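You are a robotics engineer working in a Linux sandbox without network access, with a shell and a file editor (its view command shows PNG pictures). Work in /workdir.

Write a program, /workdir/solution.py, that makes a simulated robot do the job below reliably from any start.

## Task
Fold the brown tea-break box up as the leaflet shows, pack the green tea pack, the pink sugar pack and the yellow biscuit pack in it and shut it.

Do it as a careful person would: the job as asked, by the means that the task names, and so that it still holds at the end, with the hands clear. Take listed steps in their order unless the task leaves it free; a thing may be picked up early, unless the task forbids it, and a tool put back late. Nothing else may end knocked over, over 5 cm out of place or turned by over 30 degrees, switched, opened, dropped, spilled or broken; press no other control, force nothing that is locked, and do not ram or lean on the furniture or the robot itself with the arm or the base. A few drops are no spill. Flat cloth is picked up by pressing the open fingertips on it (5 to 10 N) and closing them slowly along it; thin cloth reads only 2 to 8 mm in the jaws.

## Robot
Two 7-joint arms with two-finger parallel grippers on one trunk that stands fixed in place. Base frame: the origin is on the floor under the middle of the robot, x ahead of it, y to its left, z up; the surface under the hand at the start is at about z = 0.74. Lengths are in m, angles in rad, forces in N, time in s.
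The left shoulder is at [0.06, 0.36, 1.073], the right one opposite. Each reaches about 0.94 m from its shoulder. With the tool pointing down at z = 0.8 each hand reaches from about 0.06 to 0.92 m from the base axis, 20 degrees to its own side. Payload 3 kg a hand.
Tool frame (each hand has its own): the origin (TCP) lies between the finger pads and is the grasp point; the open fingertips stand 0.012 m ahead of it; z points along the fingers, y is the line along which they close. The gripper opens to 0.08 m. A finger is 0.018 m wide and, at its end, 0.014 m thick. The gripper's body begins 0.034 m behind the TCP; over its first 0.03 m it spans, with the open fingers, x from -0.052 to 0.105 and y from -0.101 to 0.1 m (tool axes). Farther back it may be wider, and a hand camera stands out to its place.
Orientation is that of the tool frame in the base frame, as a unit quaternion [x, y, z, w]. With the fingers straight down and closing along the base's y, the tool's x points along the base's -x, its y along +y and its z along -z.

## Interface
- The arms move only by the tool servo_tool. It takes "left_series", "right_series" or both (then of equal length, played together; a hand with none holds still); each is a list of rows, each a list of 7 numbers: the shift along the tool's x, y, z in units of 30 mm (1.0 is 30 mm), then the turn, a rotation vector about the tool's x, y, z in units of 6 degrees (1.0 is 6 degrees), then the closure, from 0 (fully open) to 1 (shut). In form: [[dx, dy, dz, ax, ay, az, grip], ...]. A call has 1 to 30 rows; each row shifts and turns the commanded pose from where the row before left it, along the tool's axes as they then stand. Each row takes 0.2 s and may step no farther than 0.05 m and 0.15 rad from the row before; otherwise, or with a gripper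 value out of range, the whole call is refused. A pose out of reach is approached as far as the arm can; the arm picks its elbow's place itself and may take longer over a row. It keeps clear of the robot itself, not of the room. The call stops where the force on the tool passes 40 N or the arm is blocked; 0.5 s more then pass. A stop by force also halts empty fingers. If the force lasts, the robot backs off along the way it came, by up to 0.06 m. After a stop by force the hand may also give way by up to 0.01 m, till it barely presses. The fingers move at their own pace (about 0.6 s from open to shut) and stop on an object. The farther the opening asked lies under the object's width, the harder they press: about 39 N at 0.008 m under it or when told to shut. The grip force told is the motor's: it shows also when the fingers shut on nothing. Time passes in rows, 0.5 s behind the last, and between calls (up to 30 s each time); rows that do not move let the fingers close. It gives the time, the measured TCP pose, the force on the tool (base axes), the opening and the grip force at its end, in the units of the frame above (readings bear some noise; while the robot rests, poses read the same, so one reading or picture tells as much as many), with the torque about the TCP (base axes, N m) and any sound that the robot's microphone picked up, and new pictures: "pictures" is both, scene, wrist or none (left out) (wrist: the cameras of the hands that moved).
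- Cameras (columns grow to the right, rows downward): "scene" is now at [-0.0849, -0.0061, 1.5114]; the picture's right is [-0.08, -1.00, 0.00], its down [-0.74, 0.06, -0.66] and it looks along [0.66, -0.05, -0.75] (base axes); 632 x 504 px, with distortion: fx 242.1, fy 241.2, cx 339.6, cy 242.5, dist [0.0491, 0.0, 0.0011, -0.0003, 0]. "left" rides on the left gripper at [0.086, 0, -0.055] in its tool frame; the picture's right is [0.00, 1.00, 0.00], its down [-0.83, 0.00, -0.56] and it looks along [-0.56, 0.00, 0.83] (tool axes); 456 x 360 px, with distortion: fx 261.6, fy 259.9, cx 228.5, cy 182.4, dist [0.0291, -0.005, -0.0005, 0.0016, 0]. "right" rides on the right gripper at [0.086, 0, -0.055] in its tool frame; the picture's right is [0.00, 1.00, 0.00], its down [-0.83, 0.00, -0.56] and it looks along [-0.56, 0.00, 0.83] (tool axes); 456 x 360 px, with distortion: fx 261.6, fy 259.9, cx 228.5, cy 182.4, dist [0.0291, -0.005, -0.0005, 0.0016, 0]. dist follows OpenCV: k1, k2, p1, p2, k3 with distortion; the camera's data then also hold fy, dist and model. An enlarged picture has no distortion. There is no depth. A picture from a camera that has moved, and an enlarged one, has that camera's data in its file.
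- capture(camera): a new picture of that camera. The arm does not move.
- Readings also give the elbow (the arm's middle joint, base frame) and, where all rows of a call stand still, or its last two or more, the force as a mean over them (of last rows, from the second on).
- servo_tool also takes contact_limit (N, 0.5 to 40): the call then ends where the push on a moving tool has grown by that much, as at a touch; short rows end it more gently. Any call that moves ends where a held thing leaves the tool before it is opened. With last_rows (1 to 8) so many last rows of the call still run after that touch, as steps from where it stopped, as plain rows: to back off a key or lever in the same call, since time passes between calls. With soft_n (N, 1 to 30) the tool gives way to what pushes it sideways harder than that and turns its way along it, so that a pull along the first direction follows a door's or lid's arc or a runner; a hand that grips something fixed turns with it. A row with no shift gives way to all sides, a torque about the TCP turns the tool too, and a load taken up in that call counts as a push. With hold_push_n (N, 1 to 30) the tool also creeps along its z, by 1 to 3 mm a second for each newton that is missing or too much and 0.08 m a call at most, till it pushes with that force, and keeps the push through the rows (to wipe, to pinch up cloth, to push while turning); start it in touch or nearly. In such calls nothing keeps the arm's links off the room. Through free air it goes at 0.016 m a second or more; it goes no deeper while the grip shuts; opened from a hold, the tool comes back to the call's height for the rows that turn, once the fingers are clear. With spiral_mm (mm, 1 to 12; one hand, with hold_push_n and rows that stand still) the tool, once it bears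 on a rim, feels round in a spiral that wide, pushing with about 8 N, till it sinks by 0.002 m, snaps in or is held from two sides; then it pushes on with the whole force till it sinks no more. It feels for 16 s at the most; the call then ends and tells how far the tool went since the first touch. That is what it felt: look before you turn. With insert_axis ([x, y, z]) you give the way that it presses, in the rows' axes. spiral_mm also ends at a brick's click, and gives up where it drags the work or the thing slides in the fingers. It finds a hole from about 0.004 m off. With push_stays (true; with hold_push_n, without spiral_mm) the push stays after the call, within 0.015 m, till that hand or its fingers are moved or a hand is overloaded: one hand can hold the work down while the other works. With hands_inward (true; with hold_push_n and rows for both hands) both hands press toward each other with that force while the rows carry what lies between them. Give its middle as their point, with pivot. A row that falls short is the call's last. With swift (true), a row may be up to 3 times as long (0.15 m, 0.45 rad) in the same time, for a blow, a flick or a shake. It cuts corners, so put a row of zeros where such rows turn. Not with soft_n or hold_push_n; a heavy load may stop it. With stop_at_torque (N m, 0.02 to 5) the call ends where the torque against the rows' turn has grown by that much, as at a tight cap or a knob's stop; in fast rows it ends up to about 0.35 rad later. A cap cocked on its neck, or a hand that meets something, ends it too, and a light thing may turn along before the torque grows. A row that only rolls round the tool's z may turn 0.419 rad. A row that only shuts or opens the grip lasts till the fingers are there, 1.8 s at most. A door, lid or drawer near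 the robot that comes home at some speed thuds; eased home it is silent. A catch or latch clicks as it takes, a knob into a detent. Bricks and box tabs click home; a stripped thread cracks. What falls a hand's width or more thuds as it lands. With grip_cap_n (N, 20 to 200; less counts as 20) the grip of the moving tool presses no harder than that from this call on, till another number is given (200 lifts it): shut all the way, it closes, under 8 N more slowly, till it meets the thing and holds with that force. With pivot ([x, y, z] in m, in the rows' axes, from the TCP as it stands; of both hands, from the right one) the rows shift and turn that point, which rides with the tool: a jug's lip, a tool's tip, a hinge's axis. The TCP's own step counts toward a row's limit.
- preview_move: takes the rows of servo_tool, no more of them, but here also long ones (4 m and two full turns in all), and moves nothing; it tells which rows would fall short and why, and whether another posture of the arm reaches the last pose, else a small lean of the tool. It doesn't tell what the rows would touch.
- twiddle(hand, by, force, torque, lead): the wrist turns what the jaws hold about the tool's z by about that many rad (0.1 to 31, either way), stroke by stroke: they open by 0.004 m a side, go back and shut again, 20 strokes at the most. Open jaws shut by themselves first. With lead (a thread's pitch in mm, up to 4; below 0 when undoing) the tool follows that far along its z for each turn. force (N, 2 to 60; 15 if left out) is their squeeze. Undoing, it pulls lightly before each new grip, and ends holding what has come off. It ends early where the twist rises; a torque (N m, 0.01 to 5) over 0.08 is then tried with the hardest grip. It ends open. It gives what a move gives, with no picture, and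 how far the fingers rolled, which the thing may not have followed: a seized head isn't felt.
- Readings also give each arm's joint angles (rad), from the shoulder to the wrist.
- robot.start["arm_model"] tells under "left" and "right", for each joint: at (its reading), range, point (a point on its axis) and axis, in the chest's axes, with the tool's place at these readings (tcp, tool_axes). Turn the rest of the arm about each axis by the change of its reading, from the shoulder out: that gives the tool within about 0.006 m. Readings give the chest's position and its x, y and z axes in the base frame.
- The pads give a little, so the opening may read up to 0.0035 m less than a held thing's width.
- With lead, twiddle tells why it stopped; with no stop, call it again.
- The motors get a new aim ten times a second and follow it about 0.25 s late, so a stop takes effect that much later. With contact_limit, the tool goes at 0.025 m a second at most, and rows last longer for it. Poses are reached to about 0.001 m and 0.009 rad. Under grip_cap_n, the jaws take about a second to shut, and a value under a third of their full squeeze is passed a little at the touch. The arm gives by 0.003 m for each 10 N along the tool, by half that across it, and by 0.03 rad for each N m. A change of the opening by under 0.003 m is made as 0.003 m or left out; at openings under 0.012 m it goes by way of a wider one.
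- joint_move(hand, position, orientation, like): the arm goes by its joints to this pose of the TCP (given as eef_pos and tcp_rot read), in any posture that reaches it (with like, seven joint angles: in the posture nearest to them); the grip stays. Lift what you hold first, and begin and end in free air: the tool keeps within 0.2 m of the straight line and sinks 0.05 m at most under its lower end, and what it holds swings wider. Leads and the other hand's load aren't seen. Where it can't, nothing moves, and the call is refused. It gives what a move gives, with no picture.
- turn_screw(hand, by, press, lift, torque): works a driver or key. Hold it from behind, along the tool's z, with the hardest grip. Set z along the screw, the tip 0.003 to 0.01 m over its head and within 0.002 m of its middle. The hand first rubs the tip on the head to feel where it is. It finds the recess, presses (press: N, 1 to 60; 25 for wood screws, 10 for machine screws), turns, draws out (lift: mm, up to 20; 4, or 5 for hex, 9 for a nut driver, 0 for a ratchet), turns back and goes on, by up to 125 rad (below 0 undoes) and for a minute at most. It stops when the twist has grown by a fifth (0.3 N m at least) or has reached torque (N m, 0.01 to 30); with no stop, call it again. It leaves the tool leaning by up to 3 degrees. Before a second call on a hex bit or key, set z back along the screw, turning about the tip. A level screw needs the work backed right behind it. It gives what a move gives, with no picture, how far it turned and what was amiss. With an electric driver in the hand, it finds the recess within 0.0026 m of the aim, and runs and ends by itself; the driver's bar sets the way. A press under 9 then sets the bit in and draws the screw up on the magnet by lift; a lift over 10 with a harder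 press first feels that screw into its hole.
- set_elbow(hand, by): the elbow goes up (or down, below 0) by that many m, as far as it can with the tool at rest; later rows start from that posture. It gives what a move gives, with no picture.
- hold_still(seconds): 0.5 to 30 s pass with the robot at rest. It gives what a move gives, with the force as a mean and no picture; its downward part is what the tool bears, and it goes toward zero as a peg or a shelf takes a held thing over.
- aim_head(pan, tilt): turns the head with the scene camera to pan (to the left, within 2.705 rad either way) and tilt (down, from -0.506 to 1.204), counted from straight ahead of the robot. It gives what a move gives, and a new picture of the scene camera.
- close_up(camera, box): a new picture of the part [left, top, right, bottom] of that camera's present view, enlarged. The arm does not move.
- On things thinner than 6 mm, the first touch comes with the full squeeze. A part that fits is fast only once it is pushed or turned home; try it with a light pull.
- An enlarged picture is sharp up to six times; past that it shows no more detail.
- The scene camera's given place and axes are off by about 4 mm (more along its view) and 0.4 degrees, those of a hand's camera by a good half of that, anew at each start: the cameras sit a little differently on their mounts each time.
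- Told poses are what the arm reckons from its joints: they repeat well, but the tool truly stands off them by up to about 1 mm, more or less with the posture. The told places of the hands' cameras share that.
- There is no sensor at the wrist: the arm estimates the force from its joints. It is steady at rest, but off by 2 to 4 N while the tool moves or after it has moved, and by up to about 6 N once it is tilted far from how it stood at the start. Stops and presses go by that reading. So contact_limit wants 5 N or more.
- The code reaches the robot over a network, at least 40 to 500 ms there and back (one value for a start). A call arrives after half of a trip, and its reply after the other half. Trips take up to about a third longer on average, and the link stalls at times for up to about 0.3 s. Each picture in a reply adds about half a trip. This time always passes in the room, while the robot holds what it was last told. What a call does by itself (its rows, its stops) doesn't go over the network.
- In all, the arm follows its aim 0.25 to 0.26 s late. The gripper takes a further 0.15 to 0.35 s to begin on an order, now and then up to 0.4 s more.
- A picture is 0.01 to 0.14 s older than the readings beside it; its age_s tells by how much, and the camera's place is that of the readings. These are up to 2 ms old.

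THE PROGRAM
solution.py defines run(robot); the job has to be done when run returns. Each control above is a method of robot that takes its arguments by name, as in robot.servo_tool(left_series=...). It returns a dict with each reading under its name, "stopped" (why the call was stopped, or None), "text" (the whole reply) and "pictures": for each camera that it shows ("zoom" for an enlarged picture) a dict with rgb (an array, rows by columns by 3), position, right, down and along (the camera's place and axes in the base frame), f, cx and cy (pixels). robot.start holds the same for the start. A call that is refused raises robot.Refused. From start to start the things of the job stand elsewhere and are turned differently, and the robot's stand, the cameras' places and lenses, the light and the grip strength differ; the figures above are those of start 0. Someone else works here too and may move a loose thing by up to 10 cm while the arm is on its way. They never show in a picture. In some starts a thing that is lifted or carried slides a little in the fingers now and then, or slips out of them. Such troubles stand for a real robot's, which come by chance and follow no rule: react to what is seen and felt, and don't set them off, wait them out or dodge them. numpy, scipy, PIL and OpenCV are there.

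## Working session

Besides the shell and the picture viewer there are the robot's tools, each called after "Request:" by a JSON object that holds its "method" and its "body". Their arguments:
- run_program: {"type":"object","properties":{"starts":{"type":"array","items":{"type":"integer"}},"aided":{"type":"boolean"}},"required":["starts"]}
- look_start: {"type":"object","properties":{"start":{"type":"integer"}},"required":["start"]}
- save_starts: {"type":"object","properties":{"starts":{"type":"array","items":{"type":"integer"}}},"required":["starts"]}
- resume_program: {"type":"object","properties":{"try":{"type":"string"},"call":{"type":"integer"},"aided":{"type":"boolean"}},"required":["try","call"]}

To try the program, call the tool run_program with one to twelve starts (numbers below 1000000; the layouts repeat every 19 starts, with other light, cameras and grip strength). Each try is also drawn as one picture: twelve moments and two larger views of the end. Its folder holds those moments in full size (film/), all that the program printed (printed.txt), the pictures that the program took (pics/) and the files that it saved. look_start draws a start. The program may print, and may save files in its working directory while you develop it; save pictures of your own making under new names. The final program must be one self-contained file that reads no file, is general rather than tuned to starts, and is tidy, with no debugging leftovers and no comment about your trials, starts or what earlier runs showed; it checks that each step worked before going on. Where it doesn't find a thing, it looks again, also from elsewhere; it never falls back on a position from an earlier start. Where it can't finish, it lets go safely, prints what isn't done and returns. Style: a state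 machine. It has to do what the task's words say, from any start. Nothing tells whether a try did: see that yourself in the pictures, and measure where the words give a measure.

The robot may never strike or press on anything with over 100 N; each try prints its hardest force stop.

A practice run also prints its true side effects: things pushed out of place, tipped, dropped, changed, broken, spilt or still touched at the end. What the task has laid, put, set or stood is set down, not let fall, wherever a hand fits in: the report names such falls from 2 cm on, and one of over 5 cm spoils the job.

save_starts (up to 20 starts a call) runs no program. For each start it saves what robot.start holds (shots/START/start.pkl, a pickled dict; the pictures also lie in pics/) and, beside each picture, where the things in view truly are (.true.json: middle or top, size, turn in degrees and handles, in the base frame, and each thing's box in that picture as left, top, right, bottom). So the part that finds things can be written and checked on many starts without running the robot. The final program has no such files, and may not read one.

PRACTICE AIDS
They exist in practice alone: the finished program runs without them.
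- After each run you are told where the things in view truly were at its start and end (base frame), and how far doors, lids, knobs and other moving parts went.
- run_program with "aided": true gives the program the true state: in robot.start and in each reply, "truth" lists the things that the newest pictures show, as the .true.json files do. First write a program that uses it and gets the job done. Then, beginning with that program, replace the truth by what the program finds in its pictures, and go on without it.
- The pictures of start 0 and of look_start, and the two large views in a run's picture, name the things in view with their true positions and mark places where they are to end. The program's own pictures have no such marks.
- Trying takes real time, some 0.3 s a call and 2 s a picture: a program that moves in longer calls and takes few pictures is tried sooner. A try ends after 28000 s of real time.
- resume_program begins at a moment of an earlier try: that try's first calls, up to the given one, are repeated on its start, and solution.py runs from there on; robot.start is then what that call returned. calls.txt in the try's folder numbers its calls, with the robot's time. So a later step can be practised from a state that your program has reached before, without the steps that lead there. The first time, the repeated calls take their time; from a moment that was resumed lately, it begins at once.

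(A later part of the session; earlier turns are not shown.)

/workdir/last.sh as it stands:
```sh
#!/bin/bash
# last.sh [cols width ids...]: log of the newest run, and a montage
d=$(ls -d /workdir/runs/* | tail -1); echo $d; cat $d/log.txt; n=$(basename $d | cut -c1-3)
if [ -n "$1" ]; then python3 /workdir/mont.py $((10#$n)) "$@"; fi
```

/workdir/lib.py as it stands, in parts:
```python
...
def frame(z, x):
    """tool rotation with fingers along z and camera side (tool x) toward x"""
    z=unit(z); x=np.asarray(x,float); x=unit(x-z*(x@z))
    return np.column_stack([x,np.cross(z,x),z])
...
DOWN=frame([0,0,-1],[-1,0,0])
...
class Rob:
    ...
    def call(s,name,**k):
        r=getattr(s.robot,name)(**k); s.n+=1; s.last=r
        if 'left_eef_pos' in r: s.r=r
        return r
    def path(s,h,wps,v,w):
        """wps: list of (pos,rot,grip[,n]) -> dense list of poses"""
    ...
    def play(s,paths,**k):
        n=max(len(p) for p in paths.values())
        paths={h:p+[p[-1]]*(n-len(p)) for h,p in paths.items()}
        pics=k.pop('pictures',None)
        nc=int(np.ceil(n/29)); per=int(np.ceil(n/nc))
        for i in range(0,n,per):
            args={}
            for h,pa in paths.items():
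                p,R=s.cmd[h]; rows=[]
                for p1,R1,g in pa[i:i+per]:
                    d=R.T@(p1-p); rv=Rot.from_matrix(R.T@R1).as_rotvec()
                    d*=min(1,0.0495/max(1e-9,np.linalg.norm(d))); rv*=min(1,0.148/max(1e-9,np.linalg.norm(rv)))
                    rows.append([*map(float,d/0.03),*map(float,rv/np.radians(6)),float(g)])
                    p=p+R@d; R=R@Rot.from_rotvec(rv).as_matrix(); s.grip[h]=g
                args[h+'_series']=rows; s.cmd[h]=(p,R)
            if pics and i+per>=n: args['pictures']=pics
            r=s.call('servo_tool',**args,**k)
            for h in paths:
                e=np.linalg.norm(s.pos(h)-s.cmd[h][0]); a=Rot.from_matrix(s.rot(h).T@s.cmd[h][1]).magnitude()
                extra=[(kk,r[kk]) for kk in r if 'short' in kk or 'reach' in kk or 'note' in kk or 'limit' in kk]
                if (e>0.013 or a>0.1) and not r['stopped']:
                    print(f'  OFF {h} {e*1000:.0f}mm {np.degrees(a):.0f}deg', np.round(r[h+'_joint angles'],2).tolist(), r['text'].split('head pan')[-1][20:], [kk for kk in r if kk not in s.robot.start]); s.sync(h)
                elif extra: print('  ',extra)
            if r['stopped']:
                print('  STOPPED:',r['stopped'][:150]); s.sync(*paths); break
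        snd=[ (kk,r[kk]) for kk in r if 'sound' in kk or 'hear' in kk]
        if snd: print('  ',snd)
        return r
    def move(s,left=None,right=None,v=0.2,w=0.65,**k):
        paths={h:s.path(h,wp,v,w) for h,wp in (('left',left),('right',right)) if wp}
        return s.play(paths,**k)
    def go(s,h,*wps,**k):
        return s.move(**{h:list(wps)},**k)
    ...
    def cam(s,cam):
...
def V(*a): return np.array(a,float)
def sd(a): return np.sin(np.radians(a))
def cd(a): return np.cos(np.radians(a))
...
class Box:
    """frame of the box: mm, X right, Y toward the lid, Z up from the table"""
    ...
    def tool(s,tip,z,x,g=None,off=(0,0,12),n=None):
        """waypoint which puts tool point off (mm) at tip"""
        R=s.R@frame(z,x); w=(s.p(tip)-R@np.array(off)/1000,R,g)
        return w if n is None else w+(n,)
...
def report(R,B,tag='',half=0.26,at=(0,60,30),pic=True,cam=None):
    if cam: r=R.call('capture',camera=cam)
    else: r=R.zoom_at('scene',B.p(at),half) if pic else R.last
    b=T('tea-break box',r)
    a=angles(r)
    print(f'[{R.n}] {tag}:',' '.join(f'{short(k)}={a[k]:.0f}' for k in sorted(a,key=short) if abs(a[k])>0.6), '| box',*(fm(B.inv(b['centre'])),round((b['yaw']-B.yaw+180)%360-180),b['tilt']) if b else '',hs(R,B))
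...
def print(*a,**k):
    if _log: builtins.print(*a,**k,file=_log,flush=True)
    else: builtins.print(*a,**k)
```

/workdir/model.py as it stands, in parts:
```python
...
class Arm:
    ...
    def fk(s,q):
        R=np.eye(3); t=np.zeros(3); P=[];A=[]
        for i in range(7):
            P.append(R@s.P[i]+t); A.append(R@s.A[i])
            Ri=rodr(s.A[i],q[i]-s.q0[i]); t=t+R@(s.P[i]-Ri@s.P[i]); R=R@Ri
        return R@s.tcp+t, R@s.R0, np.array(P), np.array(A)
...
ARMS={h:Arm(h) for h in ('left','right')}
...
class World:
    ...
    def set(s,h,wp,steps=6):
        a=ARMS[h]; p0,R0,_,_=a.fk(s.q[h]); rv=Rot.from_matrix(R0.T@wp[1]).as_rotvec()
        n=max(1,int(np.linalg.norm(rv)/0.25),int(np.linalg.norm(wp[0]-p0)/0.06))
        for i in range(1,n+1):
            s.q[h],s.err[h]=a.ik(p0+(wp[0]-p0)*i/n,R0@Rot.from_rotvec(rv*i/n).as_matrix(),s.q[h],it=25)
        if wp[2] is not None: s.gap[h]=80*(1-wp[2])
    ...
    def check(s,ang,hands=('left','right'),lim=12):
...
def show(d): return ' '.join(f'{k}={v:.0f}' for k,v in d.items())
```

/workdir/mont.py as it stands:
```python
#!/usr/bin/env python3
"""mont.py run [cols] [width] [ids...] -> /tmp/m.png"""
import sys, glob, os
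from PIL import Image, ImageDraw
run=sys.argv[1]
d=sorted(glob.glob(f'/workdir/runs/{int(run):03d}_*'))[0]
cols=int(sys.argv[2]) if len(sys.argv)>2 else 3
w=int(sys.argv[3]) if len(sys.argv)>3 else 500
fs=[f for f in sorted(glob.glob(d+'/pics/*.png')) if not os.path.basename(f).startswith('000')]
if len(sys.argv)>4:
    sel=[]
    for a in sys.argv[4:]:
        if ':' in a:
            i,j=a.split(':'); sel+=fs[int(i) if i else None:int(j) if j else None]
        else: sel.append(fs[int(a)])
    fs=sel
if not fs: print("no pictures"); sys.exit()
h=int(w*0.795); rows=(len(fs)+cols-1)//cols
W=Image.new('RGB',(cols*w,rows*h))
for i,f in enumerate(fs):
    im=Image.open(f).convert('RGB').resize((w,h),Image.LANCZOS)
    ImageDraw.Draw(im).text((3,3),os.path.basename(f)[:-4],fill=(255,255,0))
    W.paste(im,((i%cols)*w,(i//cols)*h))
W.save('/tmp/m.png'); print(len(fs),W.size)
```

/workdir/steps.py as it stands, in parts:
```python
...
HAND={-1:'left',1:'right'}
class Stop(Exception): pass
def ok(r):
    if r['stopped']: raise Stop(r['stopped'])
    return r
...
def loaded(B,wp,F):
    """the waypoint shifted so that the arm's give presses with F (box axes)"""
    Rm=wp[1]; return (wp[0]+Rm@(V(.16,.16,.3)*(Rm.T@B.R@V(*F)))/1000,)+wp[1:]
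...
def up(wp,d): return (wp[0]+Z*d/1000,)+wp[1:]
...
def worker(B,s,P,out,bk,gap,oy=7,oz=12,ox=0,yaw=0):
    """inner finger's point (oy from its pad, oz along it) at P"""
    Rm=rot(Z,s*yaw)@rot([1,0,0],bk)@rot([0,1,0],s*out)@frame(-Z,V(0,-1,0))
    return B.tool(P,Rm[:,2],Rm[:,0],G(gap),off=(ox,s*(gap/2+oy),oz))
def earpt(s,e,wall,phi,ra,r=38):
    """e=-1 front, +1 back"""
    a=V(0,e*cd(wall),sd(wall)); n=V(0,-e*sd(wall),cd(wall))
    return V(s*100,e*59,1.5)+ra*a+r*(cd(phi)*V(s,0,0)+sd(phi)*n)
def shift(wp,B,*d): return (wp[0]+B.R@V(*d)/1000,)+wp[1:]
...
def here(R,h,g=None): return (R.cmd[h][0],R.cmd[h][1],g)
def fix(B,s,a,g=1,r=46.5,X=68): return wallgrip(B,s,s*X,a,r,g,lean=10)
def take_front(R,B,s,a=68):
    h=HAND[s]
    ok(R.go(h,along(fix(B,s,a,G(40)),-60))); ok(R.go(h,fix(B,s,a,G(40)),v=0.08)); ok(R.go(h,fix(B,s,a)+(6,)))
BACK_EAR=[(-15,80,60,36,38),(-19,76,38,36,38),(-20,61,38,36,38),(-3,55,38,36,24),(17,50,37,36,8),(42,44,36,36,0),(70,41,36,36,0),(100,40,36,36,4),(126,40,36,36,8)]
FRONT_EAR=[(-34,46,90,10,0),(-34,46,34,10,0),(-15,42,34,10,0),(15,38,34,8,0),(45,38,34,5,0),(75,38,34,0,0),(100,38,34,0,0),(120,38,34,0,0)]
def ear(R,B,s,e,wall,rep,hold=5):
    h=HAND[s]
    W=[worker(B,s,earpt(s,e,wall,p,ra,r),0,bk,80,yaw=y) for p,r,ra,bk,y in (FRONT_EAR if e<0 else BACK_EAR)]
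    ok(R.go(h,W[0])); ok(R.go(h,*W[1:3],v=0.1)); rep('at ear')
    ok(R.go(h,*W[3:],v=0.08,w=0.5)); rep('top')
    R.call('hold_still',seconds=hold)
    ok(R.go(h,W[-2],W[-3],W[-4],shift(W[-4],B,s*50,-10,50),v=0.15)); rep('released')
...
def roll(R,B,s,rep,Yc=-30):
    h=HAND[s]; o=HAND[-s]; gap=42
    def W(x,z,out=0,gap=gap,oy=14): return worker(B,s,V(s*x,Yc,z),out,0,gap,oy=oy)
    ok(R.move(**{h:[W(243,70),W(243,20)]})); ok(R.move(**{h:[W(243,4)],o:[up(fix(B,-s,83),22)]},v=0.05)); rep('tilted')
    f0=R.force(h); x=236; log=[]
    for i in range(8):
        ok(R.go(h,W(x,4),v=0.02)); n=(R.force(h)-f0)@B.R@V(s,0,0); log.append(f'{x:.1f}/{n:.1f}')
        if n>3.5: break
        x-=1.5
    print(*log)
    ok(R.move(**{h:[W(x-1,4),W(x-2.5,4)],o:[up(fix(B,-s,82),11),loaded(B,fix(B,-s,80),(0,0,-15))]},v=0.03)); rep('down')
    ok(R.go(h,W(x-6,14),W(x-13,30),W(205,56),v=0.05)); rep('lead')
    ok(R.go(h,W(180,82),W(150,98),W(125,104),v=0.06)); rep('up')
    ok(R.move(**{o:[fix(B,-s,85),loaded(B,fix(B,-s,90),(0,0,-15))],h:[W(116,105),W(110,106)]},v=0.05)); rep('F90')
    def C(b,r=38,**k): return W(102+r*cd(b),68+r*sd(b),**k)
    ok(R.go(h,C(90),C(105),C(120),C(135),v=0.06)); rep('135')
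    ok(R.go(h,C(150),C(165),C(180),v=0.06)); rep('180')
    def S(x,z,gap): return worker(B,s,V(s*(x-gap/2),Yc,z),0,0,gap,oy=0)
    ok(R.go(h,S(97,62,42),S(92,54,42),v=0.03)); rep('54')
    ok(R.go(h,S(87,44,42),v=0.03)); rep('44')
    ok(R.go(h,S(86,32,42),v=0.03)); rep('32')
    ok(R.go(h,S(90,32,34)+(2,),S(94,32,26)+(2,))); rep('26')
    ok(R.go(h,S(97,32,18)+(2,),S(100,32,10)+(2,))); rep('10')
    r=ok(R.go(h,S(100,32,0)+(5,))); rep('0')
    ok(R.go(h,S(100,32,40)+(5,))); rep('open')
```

Request:
{"method": "resume_program", "body": {"try": "040_start1", "call": 46, "aided": true}}

```text
start 1: the program ran to its end; ended at 95 s after 19 calls; force stops 0; side effects: tea mailer left inner is still touched; picture: runs/047_start1/film.png
truly, at the start (base frame, m): brown tea-break box middle [0.456, 0.022, 0.741], turned -88.0 degrees; green tea pack middle [0.764, 0.262, 0.749], turned 165.0 degrees; brown tea-break box inside top [0.46, 0.022, 0.743], turned -88.0 degrees; pink sugar pack middle [0.527, -0.311, 0.748], turned -104.0 degrees; yellow biscuit pack middle [0.62, -0.225, 0.749], turned 92.0 degrees; brown tea-break box right lid wing middle [0.639, -0.088, 0.741], turned to 0.0 degrees (shut 90.0, open 0.0); brown tea-break box right inner wall middle [0.462, -0.182, 0.741], turned to 0.0 degrees (shut 90.0, open 0.0); brown tea-break box right back ear middle [0.549, -0.102, 0.741], turned to 0.0 degrees (shut 90.0, open 0.0); brown tea-break box left back ear middle [0.541, 0.15, 0.741], turned to 0.0 degrees (shut 90.0, open 0.0); brown tea-break box right wall top middle [0.461, -0.148, 0.741], turned to 0.0 degrees (shut 90.0, open 0.0); brown tea-break box left lid wing middle [0.633, 0.142, 0.741], turned to 0.0 degrees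 (shut 90.0, open 0.0); brown tea-break box left outer wall middle [0.452, 0.157, 0.741], turned to -0.0 degrees (shut 90.0, open 0.0); brown tea-break box left wall top middle [0.451, 0.191, 0.741], turned to 0.0 degrees (shut 90.0, open 0.0); brown tea-break box back wall middle [0.547, 0.024, 0.741], turned to -0.0 degrees (shut 90.0, open 0.0); brown tea-break box right outer wall middle [0.46, -0.113, 0.741], turned to -0.0 degrees (shut 90.0, open 0.0); brown tea-break box left inner wall middle [0.45, 0.226, 0.741], turned to 0.0 degrees (shut 90.0, open 0.0)
truly, at the end (base frame, m): brown tea-break box middle [0.485, -0.003, 0.742], turned -91.0 degrees; green tea pack middle [0.764, 0.262, 0.749], turned 165.0 degrees; brown tea-break box inside top [0.489, -0.003, 0.743], turned -91.0 degrees; pink sugar pack middle [0.527, -0.311, 0.748], turned -104.0 degrees; yellow biscuit pack middle [0.62, -0.225, 0.749], turned 92.0 degrees; brown tea-break box left inner wall middle [0.49, 0.202, 0.741], turned to 0.2 degrees (shut 90.0, open 0.0); brown tea-break box left wall top middle [0.489, 0.167, 0.741], turned to -0.2 degrees (shut 90.0, open 0.0); brown tea-break box left outer wall middle [0.488, 0.132, 0.742], turned to -0.0 degrees (shut 90.0, open 0.0); brown tea-break box right lid wing middle [0.519, -0.119, 0.861], turned to 6.5 degrees (shut 90.0, open 0.0); brown tea-break box left front ear middle [0.414, 0.125, 0.768], turned to -0.0 degrees (shut 90.0, open 0.0); brown tea-break box left back ear middle [0.559, 0.116, 0.774], turned to -38.5 degrees (shut 90.0, open 0.0); brown tea-break box right back ear middle [0.553, -0.125, 0.774], turned to -38.5 degrees (shut 90.0, open 0.0); brown tea-break box lid middle [0.525, -0.003, 0.86], turned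 to 2.4 degrees (shut 90.0, open 0.0); brown tea-break box left lid wing middle [0.527, 0.112, 0.861], turned to 0.2 degrees (shut 90.0, open 0.0); brown tea-break box tuck flap middle [0.509, -0.003, 0.944], turned to 0.7 degrees (shut 90.0, open 0.0); brown tea-break box back wall middle [0.539, -0.004, 0.773], turned to 98.0 degrees (shut 90.0, open 0.0)
truly, parts that move: brown tea-break box right lid wing turns from 90 (shut) to 0 (open) degrees: 0 at the start, 0 to 13.4 on the way, 6.5 at the end; brown tea-break box right inner wall turns from 90 (shut) to 0 (open) degrees: 0 at the start, 0 to 0 on the way, 0 at the end; brown tea-break box right back ear turns from 90 (shut) to 0 (open) degrees: 0 at the start, -69.4 to 0 on the way, -38.5 at the end; brown tea-break box left back ear turns from 90 (shut) to 0 (open) degrees: 0 at the start, -69.4 to 0 on the way, -38.5 at the end; brown tea-break box right wall top turns from 90 (shut) to 0 (open) degrees: 0 at the start, 0 to 0 on the way, -0 at the end; brown tea-break box left lid wing turns from 90 (shut) to 0 (open) degrees: 0 at the start, 0 to 0.2 on the way, 0.2 at the end; brown tea-break box left outer wall turns from 90 (shut) to 0 (open) degrees: -0 at the start, -0 to -0 on the way, -0 at the end; brown tea-break box left wall top turns from 90 (shut) to 0 (open) degrees: 0 at the start, -0.2 to 0 on the way, -0.2 at the end
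```

```bash
cd /workdir; ./last.sh 4 400
```

```text
/workdir/runs/047_start1
[1] start: B=135 F=67 L=9 lBe=-1 rBe=-1 rLw=13 | box (0,0,2) 0 0 | l(-215.3,-2.9,5.2) F(-3,-5,17) g79.9 | r(115.1,-35.9,90.0) F(1,2,2) e-0.32
[3] lid: B=136 F=67 L=10 Tuck=2 lBe=-2 rBe=-2 rLw=7 | box (0,0,2) 0 0 | l(-215.3,-2.8,5.2) F(-3,-4,17) g79.9 | r(75.3,-32.9,92.1) F(1,1,1) e-0.29
[5] wall: B=140 F=67 L=11 lBe=-6 rBe=-6 rLw=7 | box (-0,3,1) 1 0 | l(-215.1,-2.4,5.3) F(-2,-3,17) g79.9 | r(75.3,35.7,39.2) F(-1,-0,8) e-0.28
[7] 146: B=142 F=67 L=10 lBe=-11 rBe=-11 rLw=7 | box (-0,3,1) 1 0 | l(-215.0,-2.4,5.3) F(-2,-3,17) g79.9 | r(75.3,33.8,35.9) F(-1,3,11) e-0.28
[9] 152: B=145 F=67 L=8 lBe=-16 rBe=-16 rLw=7 | box (-0,3,1) 1 0 | l(-215.0,-2.4,5.3) F(-2,-3,16) g79.9 | r(75.4,31.6,33.4) F(-0,3,17) e-0.28
[11] 158: B=147 F=67 L=6 lBe=-22 rBe=-22 rLw=7 | box (-0,3,1) 1 0 | l(-215.0,-2.4,5.3) F(-2,-3,17) g79.9 | r(75.6,29.9,31.0) F(2,3,22) e-0.28
[13] 164: B=149 F=67 L=5 lBe=-28 rBe=-28 rLw=7 | box (-0,3,1) 1 0 | l(-215.0,-2.4,5.3) F(-2,-2,16) g79.9 | r(75.4,28.3,28.1) F(1,2,26) e-0.28
[15] held: B=160 F=61 L=-2 lBe=-69 rBe=-69 rLw=5 | box (-0,3,1) 1 0 | l(-215.1,-2.3,5.1) F(-2,-3,16) g79.9 | r(75.5,25.7,21.2) F(-0,1,13) e-0.27
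[17] back: B=134 F=61 L=4 lBe=-38 rBe=-38 rLw=6 | box (1,3,2) 1 0 | l(-215.1,-2.3,5.1) F(-3,-3,15) g79.9 | r(116.2,-29.1,106.2) F(1,-1,1) e-0.31
[19] released: B=98 F=61 L=2 Tuck=1 lBe=-38 rBe=-38 rLw=6 | box (1,3,2) 1 0 | l(-215.1,-2.3,5.1) F(-2,-3,16) g79.9 | r(117.0,128.2,145.3) F(1,-2,1) e-0.32
11 (1600, 954)
```

```bash
cd /workdir; cat >> steps.py <<'EOF'
def behind(B,s,Y,Zt=30,X=128,lean=30):
    """open hand, y along Y, front finger's outer face at Y"""
    return B.tool(V(s*X,Y,Zt),V(-s*sd(lean),0,-cd(lean)),V(s,0,0),0,off=(0,s*54,12))
EOF
cat > t.py <<'EOF'
from model import *
from steps import *
B=Box(.53,.05,-90); s=1
W=World(B); W.set('left',fix(B,-1,80))
print(frame(V(-.5,0,-.8),V(1,0,0))[:,1])
for Y,ph in ((125,-38),(90,-38),(60,0),(30,55)):
    W.set('right',behind(B,s,Y)); print(Y,show(W.check(dict(F=80,B=96,L=3,rBe=ph,rLw=6))),W.q['right'].round(2),ARMS['right'].fk(W.q['right'])[2][3].round(2))
for wall,L in ((92,3),(80,11)):
  print(wall)
  for p,r,ra,bk,y in BACK_EAR:
    W.set('right',worker(B,s,earpt(s,1,wall,p,ra,r),0,bk,80,yaw=y)); print(p,show(W.check(dict(F=80,B=wall,L=L,rBe=max(15,p+15),rFe=82,rLw=6))))
EOF
python3 t.py
```

```text
[ 0. -1. -0.]
125 l.tip-F=-1 l.flare-F=6 AA=232 [-0.1  0.9  0.5  1.6  0.2  0.5 -1.5] [ 0.4 -0.4  1.2]
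90 l.tip-F=-1 l.flare-F=6 r.body-rLw=4 r.tip-rBe=0 r.flare-rBe=0 AA=214 [-0.2  0.9  0.6  1.8  0.2  0.4 -1.6] [ 0.3 -0.4  1.2]
60 l.tip-F=-1 l.flare-F=6 r.body-rLw=3 r.tip-rBe=2 r.flare-rBe=1 AA=201 [-0.2  0.8  0.6  1.9  0.2  0.4 -1.6] [ 0.3 -0.4  1.2]
30 l.tip-F=-1 l.flare-F=6 r.body-rLw=3 r.tip-rBe=0 r.flare-rBe=8 AA=190 [-0.2  0.8  0.6  2.   0.2  0.3 -1.6] [ 0.3 -0.4  1.2]
92
-15 l.tip-F=-1 l.flare-F=6 r.body-rLw=6 AA=198 r.j6=13 wall=68
-19 l.tip-F=-1 l.flare-F=6 r.body-rLw=11 AA=189 r.j6=12 wall=72
-20 l.tip-F=-1 l.flare-F=6 r.body-rLw=6 AA=174 r.j6=11
-3 l.tip-F=-1 l.flare-F=6 r.tip-rBe=2 r.flare-rBe=6 AA=142 r.j6=1
17 l.tip-F=-1 l.flare-F=6 r.body-rFe=11 r.tip-rBe=-1 r.flare-rBe=3 AA=125 r.j6=1 r.IKERR=4
42 l.tip-F=-1 l.flare-F=6 r.body-rFe=7 r.tip-rBe=-1 r.flare-rBe=2 AA=95 r.j6=2
70 l.tip-F=-1 l.flare-F=6 r.body-rFe=4 r.tip-rBe=1 r.flare-rBe=4 r.flare-rFe=5 AA=87 r.j6=4
100 l.tip-F=-1 l.flare-F=6 r.body-rFe=4 r.tip-rBe=-1 r.flare-rBe=7 AA=82 r.j6=5
126 l.tip-F=-1 l.flare-F=6 r.body-rFe=7 r.cw-rLw=3 r.tip-rBe=-1 r.flare-rBe=10 AA=83 r.j6=7
80
-15 l.tip-F=-1 l.flare-F=6 r.body-rLw=11 AA=260
-19 l.tip-F=-1 l.flare-F=6 AA=252 r.j6=13
-20 l.tip-F=-1 l.flare-F=6 AA=237 r.j6=12
-3 l.tip-F=-1 l.flare-F=6 r.tip-rBe=1 r.flare-rBe=4 AA=200 r.j6=6
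17 l.tip-F=-1 l.flare-F=6 r.tip-rBe=-1 r.flare-rBe=3 AA=150 r.j6=4
42 l.tip-F=-1 l.flare-F=6 r.tip-rBe=-1 r.flare-rBe=2 AA=117 r.j6=7
70 l.tip-F=-1 l.flare-F=6 r.tip-rBe=1 r.flare-rBe=2 AA=102 r.j6=9
100 l.tip-F=-1 l.flare-F=6 r.tip-rBe=-0 r.flare-rBe=9 AA=96 r.j6=9
126 l.tip-F=-1 l.flare-F=6 r.cw-rLw=12 r.tip-rBe=-0 AA=97 r.j6=10
```

```bash
cd /workdir; cat > t.py <<'EOF'
from model import *
from steps import *
np.set_printoptions(precision=2)
print(ARMS['right'].lim.T)
s=1
for bx in (.53,.48):
  B=Box(bx,.05,-90); W=World(B); W.set('left',fix(B,-1,80))
  for tab in ([(-8,64,62,32,36),(-8,60,38,32,36),(4,52,38,32,26),(22,48,37,32,12),(45,44,36,30,0),(70,41,36,28,0),(100,40,36,28,0),(126,40,36,30,4)],):
   for p,r,ra,bk,y in tab:
    W.set('right',worker(B,s,earpt(s,1,90,p,ra,r),0,bk,80,yaw=y)); print(p,show(W.check(dict(F=80,B=91,L=3,rBe=max(22,p+15),rFe=82,rLw=6))),W.q['right'][5].round(2))
EOF
python3 t.py
```

```text
[[-2.86 -1.73 -2.86  0.1  -2.86 -0.58 -3.65]
 [ 2.86  1.73  2.86  3.04  2.86  3.12  2.08]]
-8 l.tip-F=-1 l.flare-F=6 r.body-rLw=3 AA=196 -0.26
-8 l.tip-F=-1 l.flare-F=6 r.body-rLw=11 AA=189 -0.3
4 l.tip-F=-1 l.flare-F=6 r.tip-rBe=1 r.flare-rBe=6 AA=163 r.j6=11 -0.39
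22 l.tip-F=-1 l.flare-F=6 r.tip-rBe=-1 r.flare-rBe=4 AA=126 r.j6=7 -0.45
45 l.tip-F=-1 l.flare-F=6 r.cw-rLw=8 r.tip-rBe=-1 r.flare-rBe=3 AA=80 r.j6=13 -0.35
70 l.tip-F=-1 l.flare-F=6 r.body-rFe=12 r.cw-rLw=9 r.tip-rBe=1 r.flare-rBe=4 r.flare-rFe=12 AA=63 -0.25
100 l.tip-F=-1 l.flare-F=6 r.body-rFe=11 r.cw-rLw=10 r.tip-rBe=-1 r.flare-rBe=5 AA=46 -0.18
126 l.tip-F=-1 l.flare-F=6 r.cw-L=11 r.cw-rLw=1 r.tip-rBe=-1 r.flare-rBe=8 AA=39 -0.25
-8 l.tip-F=-1 l.flare-F=6 r.body-rLw=3 AA=194 r.j6=12 -0.36
-8 l.tip-F=-1 l.flare-F=6 r.body-rLw=11 AA=187 r.j6=10 -0.41
4 l.tip-F=-1 l.flare-F=6 r.tip-rBe=1 r.flare-rBe=6 AA=161 r.j6=5 -0.5
22 l.tip-F=-1 l.flare-F=6 r.tip-rBe=-1 r.flare-rBe=4 AA=127 r.j6=1 -0.56
45 l.tip-F=-1 l.flare-F=6 r.cw-rLw=8 r.tip-rBe=-1 r.flare-rBe=3 AA=81 r.j6=6 -0.48
70 l.tip-F=-1 l.flare-F=6 r.body-rFe=12 r.cw-rLw=9 r.tip-rBe=1 r.flare-rBe=4 r.flare-rFe=12 AA=63 r.j6=11 -0.38
100 l.tip-F=-1 l.flare-F=6 r.body-rFe=11 r.cw-rLw=10 r.tip-rBe=-1 r.flare-rBe=5 AA=41 -0.32
126 l.tip-F=-1 l.flare-F=6 r.cw-L=11 r.cw-rLw=1 r.tip-rBe=-1 r.flare-rBe=8 AA=42 r.j6=12 -0.36
```

```bash
cd /workdir; python3 - <<'EOF'
s=open('steps.py').read()
s=s.replace("BACK_EAR=[(-15,80,60,36,38),(-19,76,38,36,38),(-20,61,38,36,38),(-3,55,38,36,24),(17,50,37,36,8),(42,44,36,36,0),(70,41,36,36,0),(100,40,36,36,4),(126,40,36,36,8)]",
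"BACK_EAR=[(-10,84,56,33,36),(-10,78,38,33,36),(-8,60,38,33,36),(4,52,38,33,26),(22,48,37,33,12),(45,44,36,34,0),(70,41,36,35,0),(100,40,36,36,4),(126,40,36,36,8)]")
i=s.index("    ok(R.go(h,C(150),C(165)"); j=s.index("def behind")
s=s[:i]+'''    def S(x,z,gap): return worker(B,s,V(s*(x-gap/2),Yc,z),0,0,gap,oy=0)
    ok(R.go(h,S(100,90,42),S(86,84,42),v=0.04)); rep('a')
    ok(R.go(h,S(83,76,42),S(83,60,42),v=0.03)); rep('d')
    ok(R.go(h,S(84,44,42),S(85,34,42),v=0.03)); rep('34')
    ok(R.go(h,S(89,34,34)+(2,),S(93,34,26)+(2,),S(96,34,18)+(2,))); rep('18')
    ok(R.go(h,S(99,34,0)+(4,))); rep('0')
    ok(R.go(h,S(100,27,0),v=0.012)); rep('27')
    ok(R.go(h,S(100,30,40)+(5,))); rep('open')
'''+s[j:]+'''def prepush(R,B,s,rep):
    h=HAND[s]
    ok(R.go(h,behind(B,s,125,100,175),behind(B,s,125,45,140))); ok(R.go(h,behind(B,s,120),behind(B,s,28),v=0.08)); rep('pushed')
    R.call('hold_still',seconds=4)
    ok(R.go(h,behind(B,s,55),behind(B,s,55,45,175),v=0.1)); rep('back')
'''
open('steps.py','w').write(s)
s=open('lib.py').read()
s=s.replace("""        snd=[ (kk,r[kk]) for kk in r if 'sound' in kk or 'hear' in kk]
        if snd: print('  ',snd)
""","""        tail=r['text'].split('head pan')[-1].split('\\n')[1:]
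        if any(t.strip() for t in tail) and not r['stopped']: print('  TEXT:',' '.join(tail)[:200])
        snd=[ (kk,r[kk]) for kk in r if 'sound' in kk or 'hear' in kk]
        if snd or 'click' in r['text']: print('  SOUND',snd,[l for l in r['text'].split('\\n') if 'click' in l])
""")
open('lib.py','w').write(s)
EOF
cat > solution.py <<'EOF'
import sys; sys.path.insert(0,'/workdir')
from steps import *
def run(robot):
    R=Rob(robot); R.cam('scene')
    B=Box(.485,-.003,-91); B2=Box(.53,0.05,-90)
    def rep(tag,Bx=B2): report(R,Bx,tag,half=0.15,at=(110,0,60))
    def no(tag): pass
    try:
        ok(R.move(left=[up(here(R,'left'),8)],v=0.03))
        ok(R.move(left=[up(here(R,'left'),110)],right=[shift(here(R,'right'),B,110,10,0)]))
        take_front(R,B,-1,63)
        ok(R.go('left',up(fix(B,-1,80),1),up(fix(B2,-1,80),1),v=0.06,w=0.3)); ok(R.go('left',loaded(B2,fix(B2,-1,80),(0,0,-22)),v=0.012)); rep('dragged')
        prepush(R,B2,1,rep)
        ok(R.go('right',(B2.p(230,-30,130),DOWN,0)))
        ear(R,B2,1,-1,80,no)
        ear(R,B2,1,1,90,rep)
        roll(R,B2,1,rep)
    except Stop: rep('stop')
EOF
```

```text
(no output)
```

Request:
{"method": "resume_program", "body": {"try": "047_start1", "call": 65, "aided": true}}

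```text
start 1: the program ran to its end; ended at 169 s after 50 calls; force stops 1, the hardest at 51 N; side effects: tea mailer front is still touched; tea mailer right roll is still touched; tea mailer right inner is still touched; picture: runs/048_start1/film.png
truly, at the start (base frame, m): brown tea-break box middle [0.456, 0.022, 0.741], turned -88.0 degrees; green tea pack middle [0.764, 0.262, 0.749], turned 165.0 degrees; brown tea-break box inside top [0.46, 0.022, 0.743], turned -88.0 degrees; pink sugar pack middle [0.527, -0.311, 0.748], turned -104.0 degrees; yellow biscuit pack middle [0.62, -0.225, 0.749], turned 92.0 degrees; brown tea-break box right lid wing middle [0.639, -0.088, 0.741], turned to 0.0 degrees (shut 90.0, open 0.0); brown tea-break box right inner wall middle [0.462, -0.182, 0.741], turned to 0.0 degrees (shut 90.0, open 0.0); brown tea-break box right back ear middle [0.549, -0.102, 0.741], turned to 0.0 degrees (shut 90.0, open 0.0); brown tea-break box left back ear middle [0.541, 0.15, 0.741], turned to 0.0 degrees (shut 90.0, open 0.0); brown tea-break box right wall top middle [0.461, -0.148, 0.741], turned to 0.0 degrees (shut 90.0, open 0.0); brown tea-break box left lid wing middle [0.633, 0.142, 0.741], turned to 0.0 degrees (shut 90.0, open 0.0); brown tea-break box left outer wall middle [0.452, 0.157, 0.741], turned to -0.0 degrees (shut 90.0, open 0.0); brown tea-break box left wall top middle [0.451, 0.191, 0.741], turned to 0.0 degrees (shut 90.0, open 0.0); brown tea-break box back wall middle [0.547, 0.024, 0.741], turned to -0.0 degrees (shut 90.0, open 0.0); brown tea-break box right outer wall middle [0.46, -0.113, 0.741], turned to -0.0 degrees (shut 90.0, open 0.0); brown tea-break box left inner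 wall middle [0.45, 0.226, 0.741], turned to 0.0 degrees (shut 90.0, open 0.0)
truly, at the end (base frame, m): brown tea-break box middle [0.53, 0.051, 0.742], turned -90.0 degrees; brown tea-break box inside top [0.534, 0.051, 0.743], turned -90.0 degrees; pink sugar pack middle [0.527, -0.311, 0.748], turned -104.0 degrees; yellow biscuit pack middle [0.62, -0.225, 0.749], turned 92.0 degrees; brown tea-break box right inner wall middle [0.53, -0.015, 0.804], turned to 8.6 degrees (shut 90.0, open 0.0); brown tea-break box right wall top middle [0.53, -0.049, 0.805], turned to 84.2 degrees (shut 90.0, open 0.0); brown tea-break box right front ear middle [0.497, -0.049, 0.772], turned to 89.5 degrees (shut 90.0, open 0.0); brown tea-break box right outer wall middle [0.53, -0.053, 0.773], turned to 89.7 degrees (shut 90.0, open 0.0); brown tea-break box left front ear middle [0.471, 0.177, 0.772], turned to -0.0 degrees (shut 90.0, open 0.0); brown tea-break box front wall middle [0.471, 0.051, 0.773], turned to 89.3 degrees (shut 90.0, open 0.0); brown tea-break box left outer wall middle [0.53, 0.186, 0.742], turned to 0.6 degrees (shut 90.0, open 0.0); brown tea-break box left wall top middle [0.53, 0.221, 0.742], turned to -0.2 degrees (shut 90.0, open 0.0); brown tea-break box back wall middle [0.593, 0.051, 0.773], turned to 83.8 degrees (shut 90.0, open 0.0); brown tea-break box lid middle [0.602, 0.051, 0.861], turned to -0.0 degrees (shut 90.0, open 0.0); brown tea-break box left back ear middle [0.607, 0.172, 0.77], turned to -35.3 degrees (shut 90.0, open 0.0); brown tea-break box left inner wall middle [0.53, 0.255, 0.743], turned to 0.1 degrees (shut 90.0, open 0.0)
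truly, parts that move: brown tea-break box right lid wing turns from 90 (shut) to 0 (open) degrees: 0 at the start, 0 to 13.4 on the way, 6.5 at the end; brown tea-break box right inner wall turns from 90 (shut) to 0 (open) degrees: 0 at the start, 0 to 14.8 on the way, 8.6 at the end; brown tea-break box right back ear turns from 90 (shut) to 0 (open) degrees: 0 at the start, -69.4 to 133.3 on the way, 90.2 at the end; brown tea-break box left back ear turns from 90 (shut) to 0 (open) degrees: 0 at the start, -69.4 to 0 on the way, -35.3 at the end; brown tea-break box right wall top turns from 90 (shut) to 0 (open) degrees: 0 at the start, 0 to 84.3 on the way, 84.2 at the end; brown tea-break box left lid wing turns from 90 (shut) to 0 (open) degrees: 0 at the start, 0 to 0.2 on the way, 0.2 at the end; brown tea-break box left outer wall turns from 90 (shut) to 0 (open) degrees: -0 at the start, -0 to 0.7 on the way, 0.6 at the end; brown tea-break box left wall top turns from 90 (shut) to 0 (open) degrees: 0 at the start, -0.2 to 0 on the way, -0.2 at the end
```

```bash
cd /workdir; ./last.sh 4 400
```

```text
/workdir/runs/048_start1
[8] dragged: B=93 F=80 L=2 lBe=-38 rLw=6 | box (-1,-1,2) 0 0 | l(-64.9,-65.7,30.3) F(-2,-8,16) g2.9 | r(283.4,83.6,145.6) F(1,-1,0) e-0.35
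[11] pushed: B=108 F=81 lO=1 rBe=11 rLw=6 rO=-2 rT=1 | box (3,-6,3) -3 1 | l(-65.0,-66.8,30.2) F(-5,-10,17) g2.9 | r(132.7,86.0,32.1) F(6,7,3) g78.5 e-0.34
[14] back: B=98 F=80 lO=1 rLw=6 rT=1 | box (-0,-1,2) 0 0 | l(-64.7,-65.2,29.8) F(-2,-7,16) g2.9 | r(175.2,109.2,45.8) F(-1,-0,1) g79.6 e-0.36
[23] at ear: B=96 F=79 lO=1 rLw=6 rT=1 | box (-1,1,2) 0 0 | l(-64.2,-64.4,28.9) F(-1,-2,10) g2.9 | r(197.6,95.9,40.0) F(2,-1,1) g79.6 e-0.33
[25] top: B=87 F=79 lO=1 rBe=133 rFe=80 rLw=6 rT=1 | box (-3,3,1) 2 0 | l(-65.0,-63.9,28.9) F(-2,-2,11) g2.9 | r(123.9,34.0,37.7) F(1,-2,1) g79.6 e-0.17
[28] released: B=85 F=79 lBe=-38 lO=1 rBe=77 rFe=80 rLw=6 rT=1 | box (-1,1,2) 1 0 | l(-64.6,-64.2,28.7) F(-1,-4,12) g2.9 | r(229.1,18.5,88.4) F(1,-1,0) g79.6 e-0.23
[31] tilted: B=85 F=73 lBe=-37 rFe=80 rT=1 | box (-2,-3,14) 0 10 | l(-65.0,-65.0,52.2) F(-1,-3,-2) g2.9 | r(278.9,-29.3,3.4) F(-0,-1,1) g41.8 e-0.22
236.0/1.1 234.5/1.7 233.0/4.0
[36] down: B=86 F=80 lBe=-35 rFe=80 rI=3 rO=4 rT=3 | box (-3,-1,2) 0 0 | l(-66.1,-65.5,28.8) F(-6,-5,8) g2.9 | r(267.6,-28.3,3.7) F(4,0,1) g41.0 e-0.21
[38] lead: B=86 F=80 lBe=-35 rBe=77 rFe=80 rI=15 rO=14 rT=24 | box (-2,-1,2) 0 0 | l(-65.8,-65.3,28.7) F(-6,-3,7) g2.9 | r(242.0,-28.9,56.1) F(3,-1,1) g41.0 e-0.23
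[40] up: B=83 F=80 rBe=81 rFe=80 rI=12 rLw=6 rO=51 rT=45 | box (-1,-1,1) 0 0 | l(-65.2,-65.0,28.8) F(-3,-3,6) g2.9 | r(161.9,-29.4,104.1) F(4,-1,2) g41.4 e-0.22
[42] F90: B=83 F=90 rBe=83 rFe=87 rI=11 rLw=6 rO=59 rT=47 | box (-1,-1,2) 0 0 | l(-65.0,-60.2,29.2) F(-1,-7,10) g2.9 | r(146.6,-29.3,106.2) F(2,0,2) g41.4 e-0.22
[44] 135: B=83 F=90 rBe=86 rFe=88 rI=11 rLw=6 rO=73 rT=62 | box (-1,-1,1) 0 0 | l(-65.0,-60.2,29.2) F(-1,-8,10) g2.9 | r(111.3,-29.7,95.1) F(1,-0,3) g41.8 e-0.20
[46] a: B=83 F=90 rBe=89 rFe=90 rI=10 rLw=6 rO=89 rT=63 | box (-1,-1,1) 0 0 | l(-64.7,-60.0,29.1) F(-0,-7,9) g2.9 | r(87.2,-29.3,84.9) F(1,0,2) g41.8 e-0.20
[48] d: B=83 F=90 rBe=90 rFe=89 rI=14 rLw=6 rO=89 rT=82 | box (-1,-1,1) 0 0 | l(-64.6,-60.0,29.0) F(0,-5,6) g2.9 | r(83.8,-29.6,64.5) F(3,-4,13) g41.8 e-0.22
  STOPPED: stopped in row 4 (right hand): the force on the tool passed its limit at 51 N (the readings are from after the stop); the commanded pose is now the me
[50] stop: B=84 F=89 rBe=90 rFe=90 rI=9 rLw=6 rO=90 rT=84 | box (-1,0,2) 0 0 | l(-64.5,-59.2,29.2) F(-0,-5,0) g2.9 | r(81.2,-28.2,65.8) F(-0,-2,6) g41.8 e-0.22
16 (1600, 1272)
```

```bash
cd /workdir; cat > solution.py <<'EOF'
import sys; sys.path.insert(0,'/workdir')
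from steps import *
def run(robot):
    R=Rob(robot); R.cam('scene')
    B=Box(.53,0.05,-90); s=1; h='right'
    R.cmd['left']=loaded(B,fix(B,-1,90),(0,0,-15))[:2]
    def rep(tag): report(R,B,tag,half=0.15,at=(110,0,60))
    def S(x,z,gap): return worker(B,s,V(s*(x-gap/2),-30,z),0,0,gap,oy=0)
    try:
        ok(R.go(h,S(87,76,50),S(87,60,50),v=0.03)); rep('60')
        ok(R.go(h,S(87,44,50),v=0.03)); rep('44')
        ok(R.go(h,S(87,32,50),v=0.03)); rep('32')
        ok(R.go(h,S(89,32,34)+(3,),S(93,32,26)+(2,),S(96,32,18)+(2,))); rep('18')
        ok(R.go(h,S(99,32,0)+(4,))); rep('0')
        ok(R.go(h,S(100,26,0),v=0.012)); rep('26')
        ok(R.go(h,S(100,30,40)+(5,))); rep('open')
    except Stop: rep('stop')
EOF
```

```text
(no output)
```

Request:
{"method": "resume_program", "body": {"try": "048_start1", "call": 111, "aided": true}}

```text
start 1: the program ran to its end; ended at 179 s after 14 calls; force stops 0; side effects: tea mailer front is still touched; picture: runs/049_start1/film.png
truly, at the start (base frame, m): brown tea-break box middle [0.456, 0.022, 0.741], turned -88.0 degrees; green tea pack middle [0.764, 0.262, 0.749], turned 165.0 degrees; brown tea-break box inside top [0.46, 0.022, 0.743], turned -88.0 degrees; pink sugar pack middle [0.527, -0.311, 0.748], turned -104.0 degrees; yellow biscuit pack middle [0.62, -0.225, 0.749], turned 92.0 degrees; brown tea-break box right lid wing middle [0.639, -0.088, 0.741], turned to 0.0 degrees (shut 90.0, open 0.0); brown tea-break box right inner wall middle [0.462, -0.182, 0.741], turned to 0.0 degrees (shut 90.0, open 0.0); brown tea-break box right back ear middle [0.549, -0.102, 0.741], turned to 0.0 degrees (shut 90.0, open 0.0); brown tea-break box left back ear middle [0.541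, 0.15, 0.741], turned to 0.0 degrees (shut 90.0, open 0.0); brown tea-break box right wall top middle [0.461, -0.148, 0.741], turned to 0.0 degrees (shut 90.0, open 0.0); brown tea-break box left lid wing middle [0.633, 0.142, 0.741], turned to 0.0 degrees (shut 90.0, open 0.0); brown tea-break box left outer wall middle [0.452, 0.157, 0.741], turned to -0.0 degrees (shut 90.0, open 0.0); brown tea-break box left wall top middle [0.451, 0.191, 0.741], turned to 0.0 degrees (shut 90.0, open 0.0); brown tea-break box back wall middle [0.547, 0.024, 0.741], turned to -0.0 degrees (shut 90.0, open 0.0); brown tea-break box right outer wall middle [0.46, -0.113, 0.741], turned to -0.0 degrees (shut 90.0, open 0.0); brown tea-break box left inner wall middle [0.45, 0.226, 0.741], turned to 0.0 degrees (shut 90.0, open 0.0)
truly, at the end (base frame, m): brown tea-break box middle [0.53, 0.05, 0.742], turned -90.0 degrees; brown tea-break box inside top [0.534, 0.05, 0.743], turned -90.0 degrees; pink sugar pack middle [0.527, -0.311, 0.748], turned -104.0 degrees; yellow biscuit pack middle [0.62, -0.225, 0.749], turned 92.0 degrees; brown tea-break box right front ear middle [0.497, -0.05, 0.772], turned to 89.5 degrees (shut 90.0, open 0.0); brown tea-break box right inner wall middle [0.53, -0.046, 0.775], turned to 100.3 degrees (shut 90.0, open 0.0); brown tea-break box right outer wall middle [0.53, -0.053, 0.773], turned to 89.6 degrees (shut 90.0, open 0.0); brown tea-break box right wall top middle [0.53, -0.05, 0.805], turned to 78.9 degrees (shut 90.0, open 0.0); brown tea-break box left front ear middle [0.471, 0.177, 0.772], turned to -0.0 degrees (shut 90.0, open 0.0); brown tea-break box front wall middle [0.471, 0.05, 0.773], turned to 89.3 degrees (shut 90.0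, open 0.0); brown tea-break box left outer wall middle [0.53, 0.185, 0.742], turned to 0.5 degrees (shut 90.0, open 0.0); brown tea-break box left wall top middle [0.53, 0.22, 0.742], turned to -0.2 degrees (shut 90.0, open 0.0); brown tea-break box back wall middle [0.591, 0.05, 0.773], turned to 86.2 degrees (shut 90.0, open 0.0); brown tea-break box left back ear middle [0.606, 0.172, 0.771], turned to -35.3 degrees (shut 90.0, open 0.0); brown tea-break box left inner wall middle [0.53, 0.255, 0.742], turned to 0.1 degrees (shut 90.0, open 0.0); brown tea-break box lid middle [0.597, 0.05, 0.862], turned to 0.0 degrees (shut 90.0, open 0.0)
truly, parts that move: brown tea-break box right lid wing turns from 90 (shut) to 0 (open) degrees: 0 at the start, 0 to 6.5 on the way, 6.4 at the end; brown tea-break box right inner wall turns from 90 (shut) to 0 (open) degrees: 0 at the start, 0 to 100.3 on the way, 100.3 at the end; brown tea-break box right back ear turns from 90 (shut) to 0 (open) degrees: 0 at the start, -38.5 to 133.3 on the way, 89.5 at the end; brown tea-break box left back ear turns from 90 (shut) to 0 (open) degrees: 0 at the start, -38.5 to 0 on the way, -35.3 at the end; brown tea-break box right wall top turns from 90 (shut) to 0 (open) degrees: 0 at the start, 0 to 97.5 on the way, 78.9 at the end; brown tea-break box left lid wing turns from 90 (shut) to 0 (open) degrees: 0 at the start, 0 to 0.2 on the way, 0.2 at the end; brown tea-break box left outer wall turns from 90 (shut) to 0 (open) degrees: -0 at the start, -0 to 0.7 on the way, 0.5 at the end; brown tea-break box left wall top turns from 90 (shut) to 0 (open) degrees: 0 at the start, -0.2 to 0 on the way, -0.2 at the end
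```

```bash
cd /workdir; ./last.sh 4 400
```

```text
/workdir/runs/049_start1
[2] 60: B=83 F=90 rBe=90 rFe=90 rI=25 rLw=6 rO=90 rT=78 | box (-1,-1,1) 0 0 | l(-64.6,-60.0,29.2) F(0,-5,5) g2.9 | r(87.4,-30.0,60.2) F(0,-1,4) g49.7 e-0.21
[4] 44: B=84 F=90 rBe=90 rFe=90 rI=37 rLw=6 rO=90 rT=87 | box (-1,-1,1) 0 0 | l(-64.6,-60.0,29.1) F(0,-7,10) g2.9 | r(87.5,-30.5,44.8) F(1,0,4) g49.7 e-0.22
[6] 32: B=84 F=90 rBe=90 rFe=90 rI=46 rLw=6 rO=90 rT=90 | box (-1,-1,1) 0 0 | l(-64.6,-60.0,29.1) F(0,-7,10) g2.9 | r(87.0,-30.2,31.8) F(-2,-1,3) g50.0 e-0.21
[8] 18: B=86 F=90 rBe=89 rFe=90 rI=64 rLw=6 rO=89 rT=98 | box (-0,-1,2) 0 0 | l(-63.6,-59.9,29.0) F(2,-6,7) g2.9 | r(95.5,-30.2,31.9) F(-4,-1,1) g20.5 e-0.22
[10] 0: B=86 F=89 rBe=89 rFe=90 rI=83 rLw=6 rO=89 rT=84 | box (1,-1,1) 0 0 | l(-63.4,-59.8,29.0) F(3,-5,5) g2.9 | r(97.5,-30.2,32.7) F(-5,-0,2) g16.9 e-0.22
[12] 26: B=86 F=89 rBe=89 rFe=90 rI=84 rLw=6 rO=89 rT=83 | box (1,-1,1) 0 0 | l(-63.4,-59.9,29.0) F(2,-5,6) g2.9 | r(97.6,-30.1,32.8) F(-3,-3,15) g16.6 e-0.22
[14] open: B=86 F=89 rBe=90 rFe=90 rI=100 rLw=6 rO=90 rT=79 | box (0,0,2) 0 0 | l(-64.6,-59.6,28.7) F(1,-5,8) g2.9 | r(101.0,-30.2,29.1) F(1,-1,-0) g40.3 e-0.22
8 (1600, 636)
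```

View /workdir/runs/049_start1/film.png

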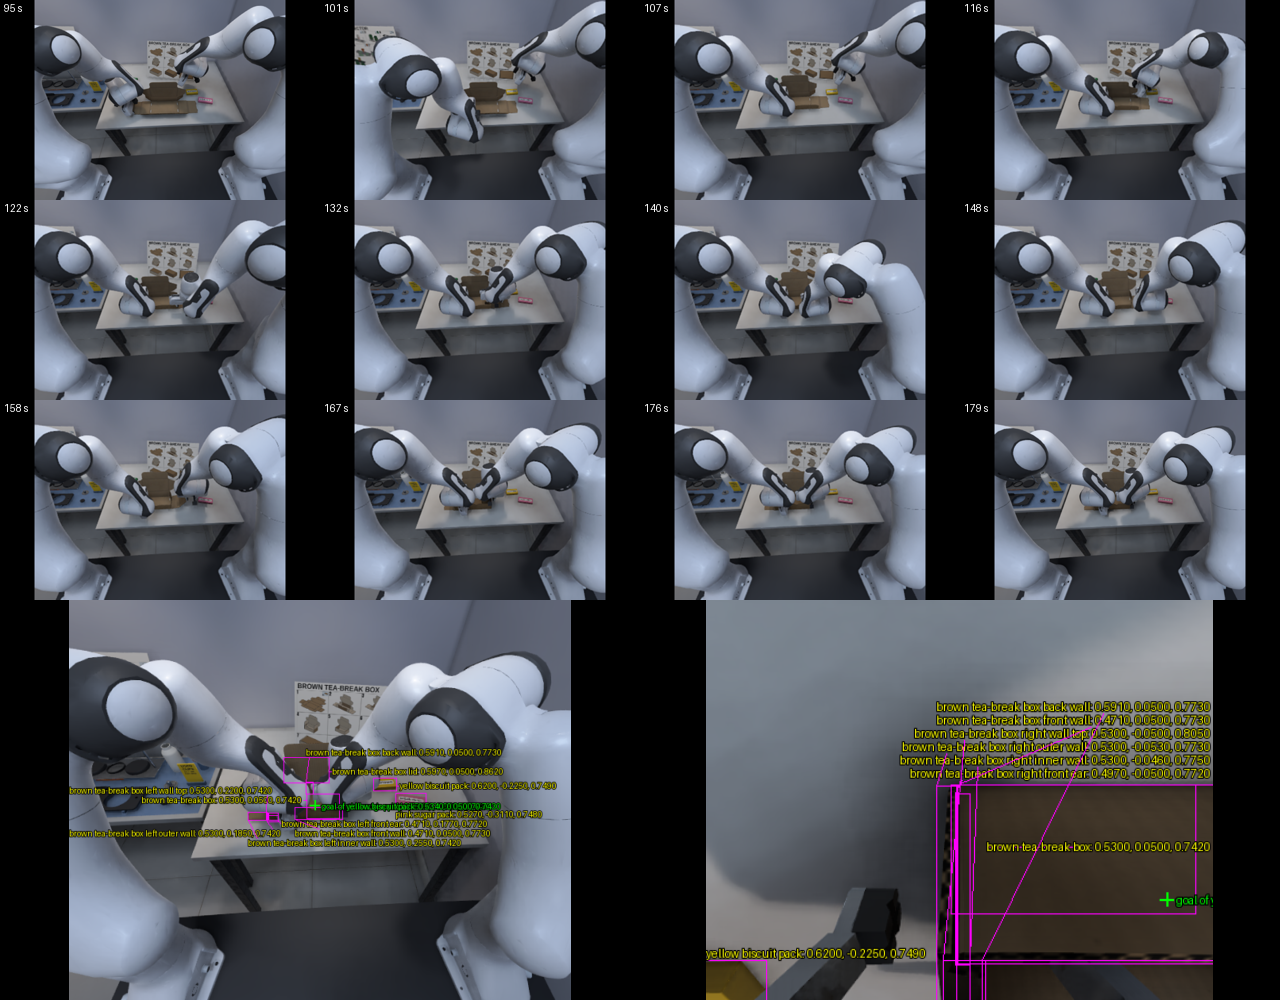

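```bash
cd /workdir; cat runs/049_start1/printed.txt | head; tail -15 runs/049_start1/calls.txt; grep -n "SOUND" lib.py
```

```text
111 165.1 s close_up
112 167.1 s servo_tool
113 167.2 s close_up
114 168.4 s servo_tool
115 168.5 s close_up
116 169.6 s servo_tool
117 169.7 s close_up
118 172.4 s servo_tool
119 172.5 s close_up
120 174.7 s servo_tool
121 174.8 s close_up
122 176.0 s servo_tool
123 176.1 s close_up
124 179.2 s servo_tool
125 179.3 s close_up
78:        if snd or 'click' in r['text']: print('  SOUND',snd,[l for l in r['text'].split('\n') if 'click' in l])
```

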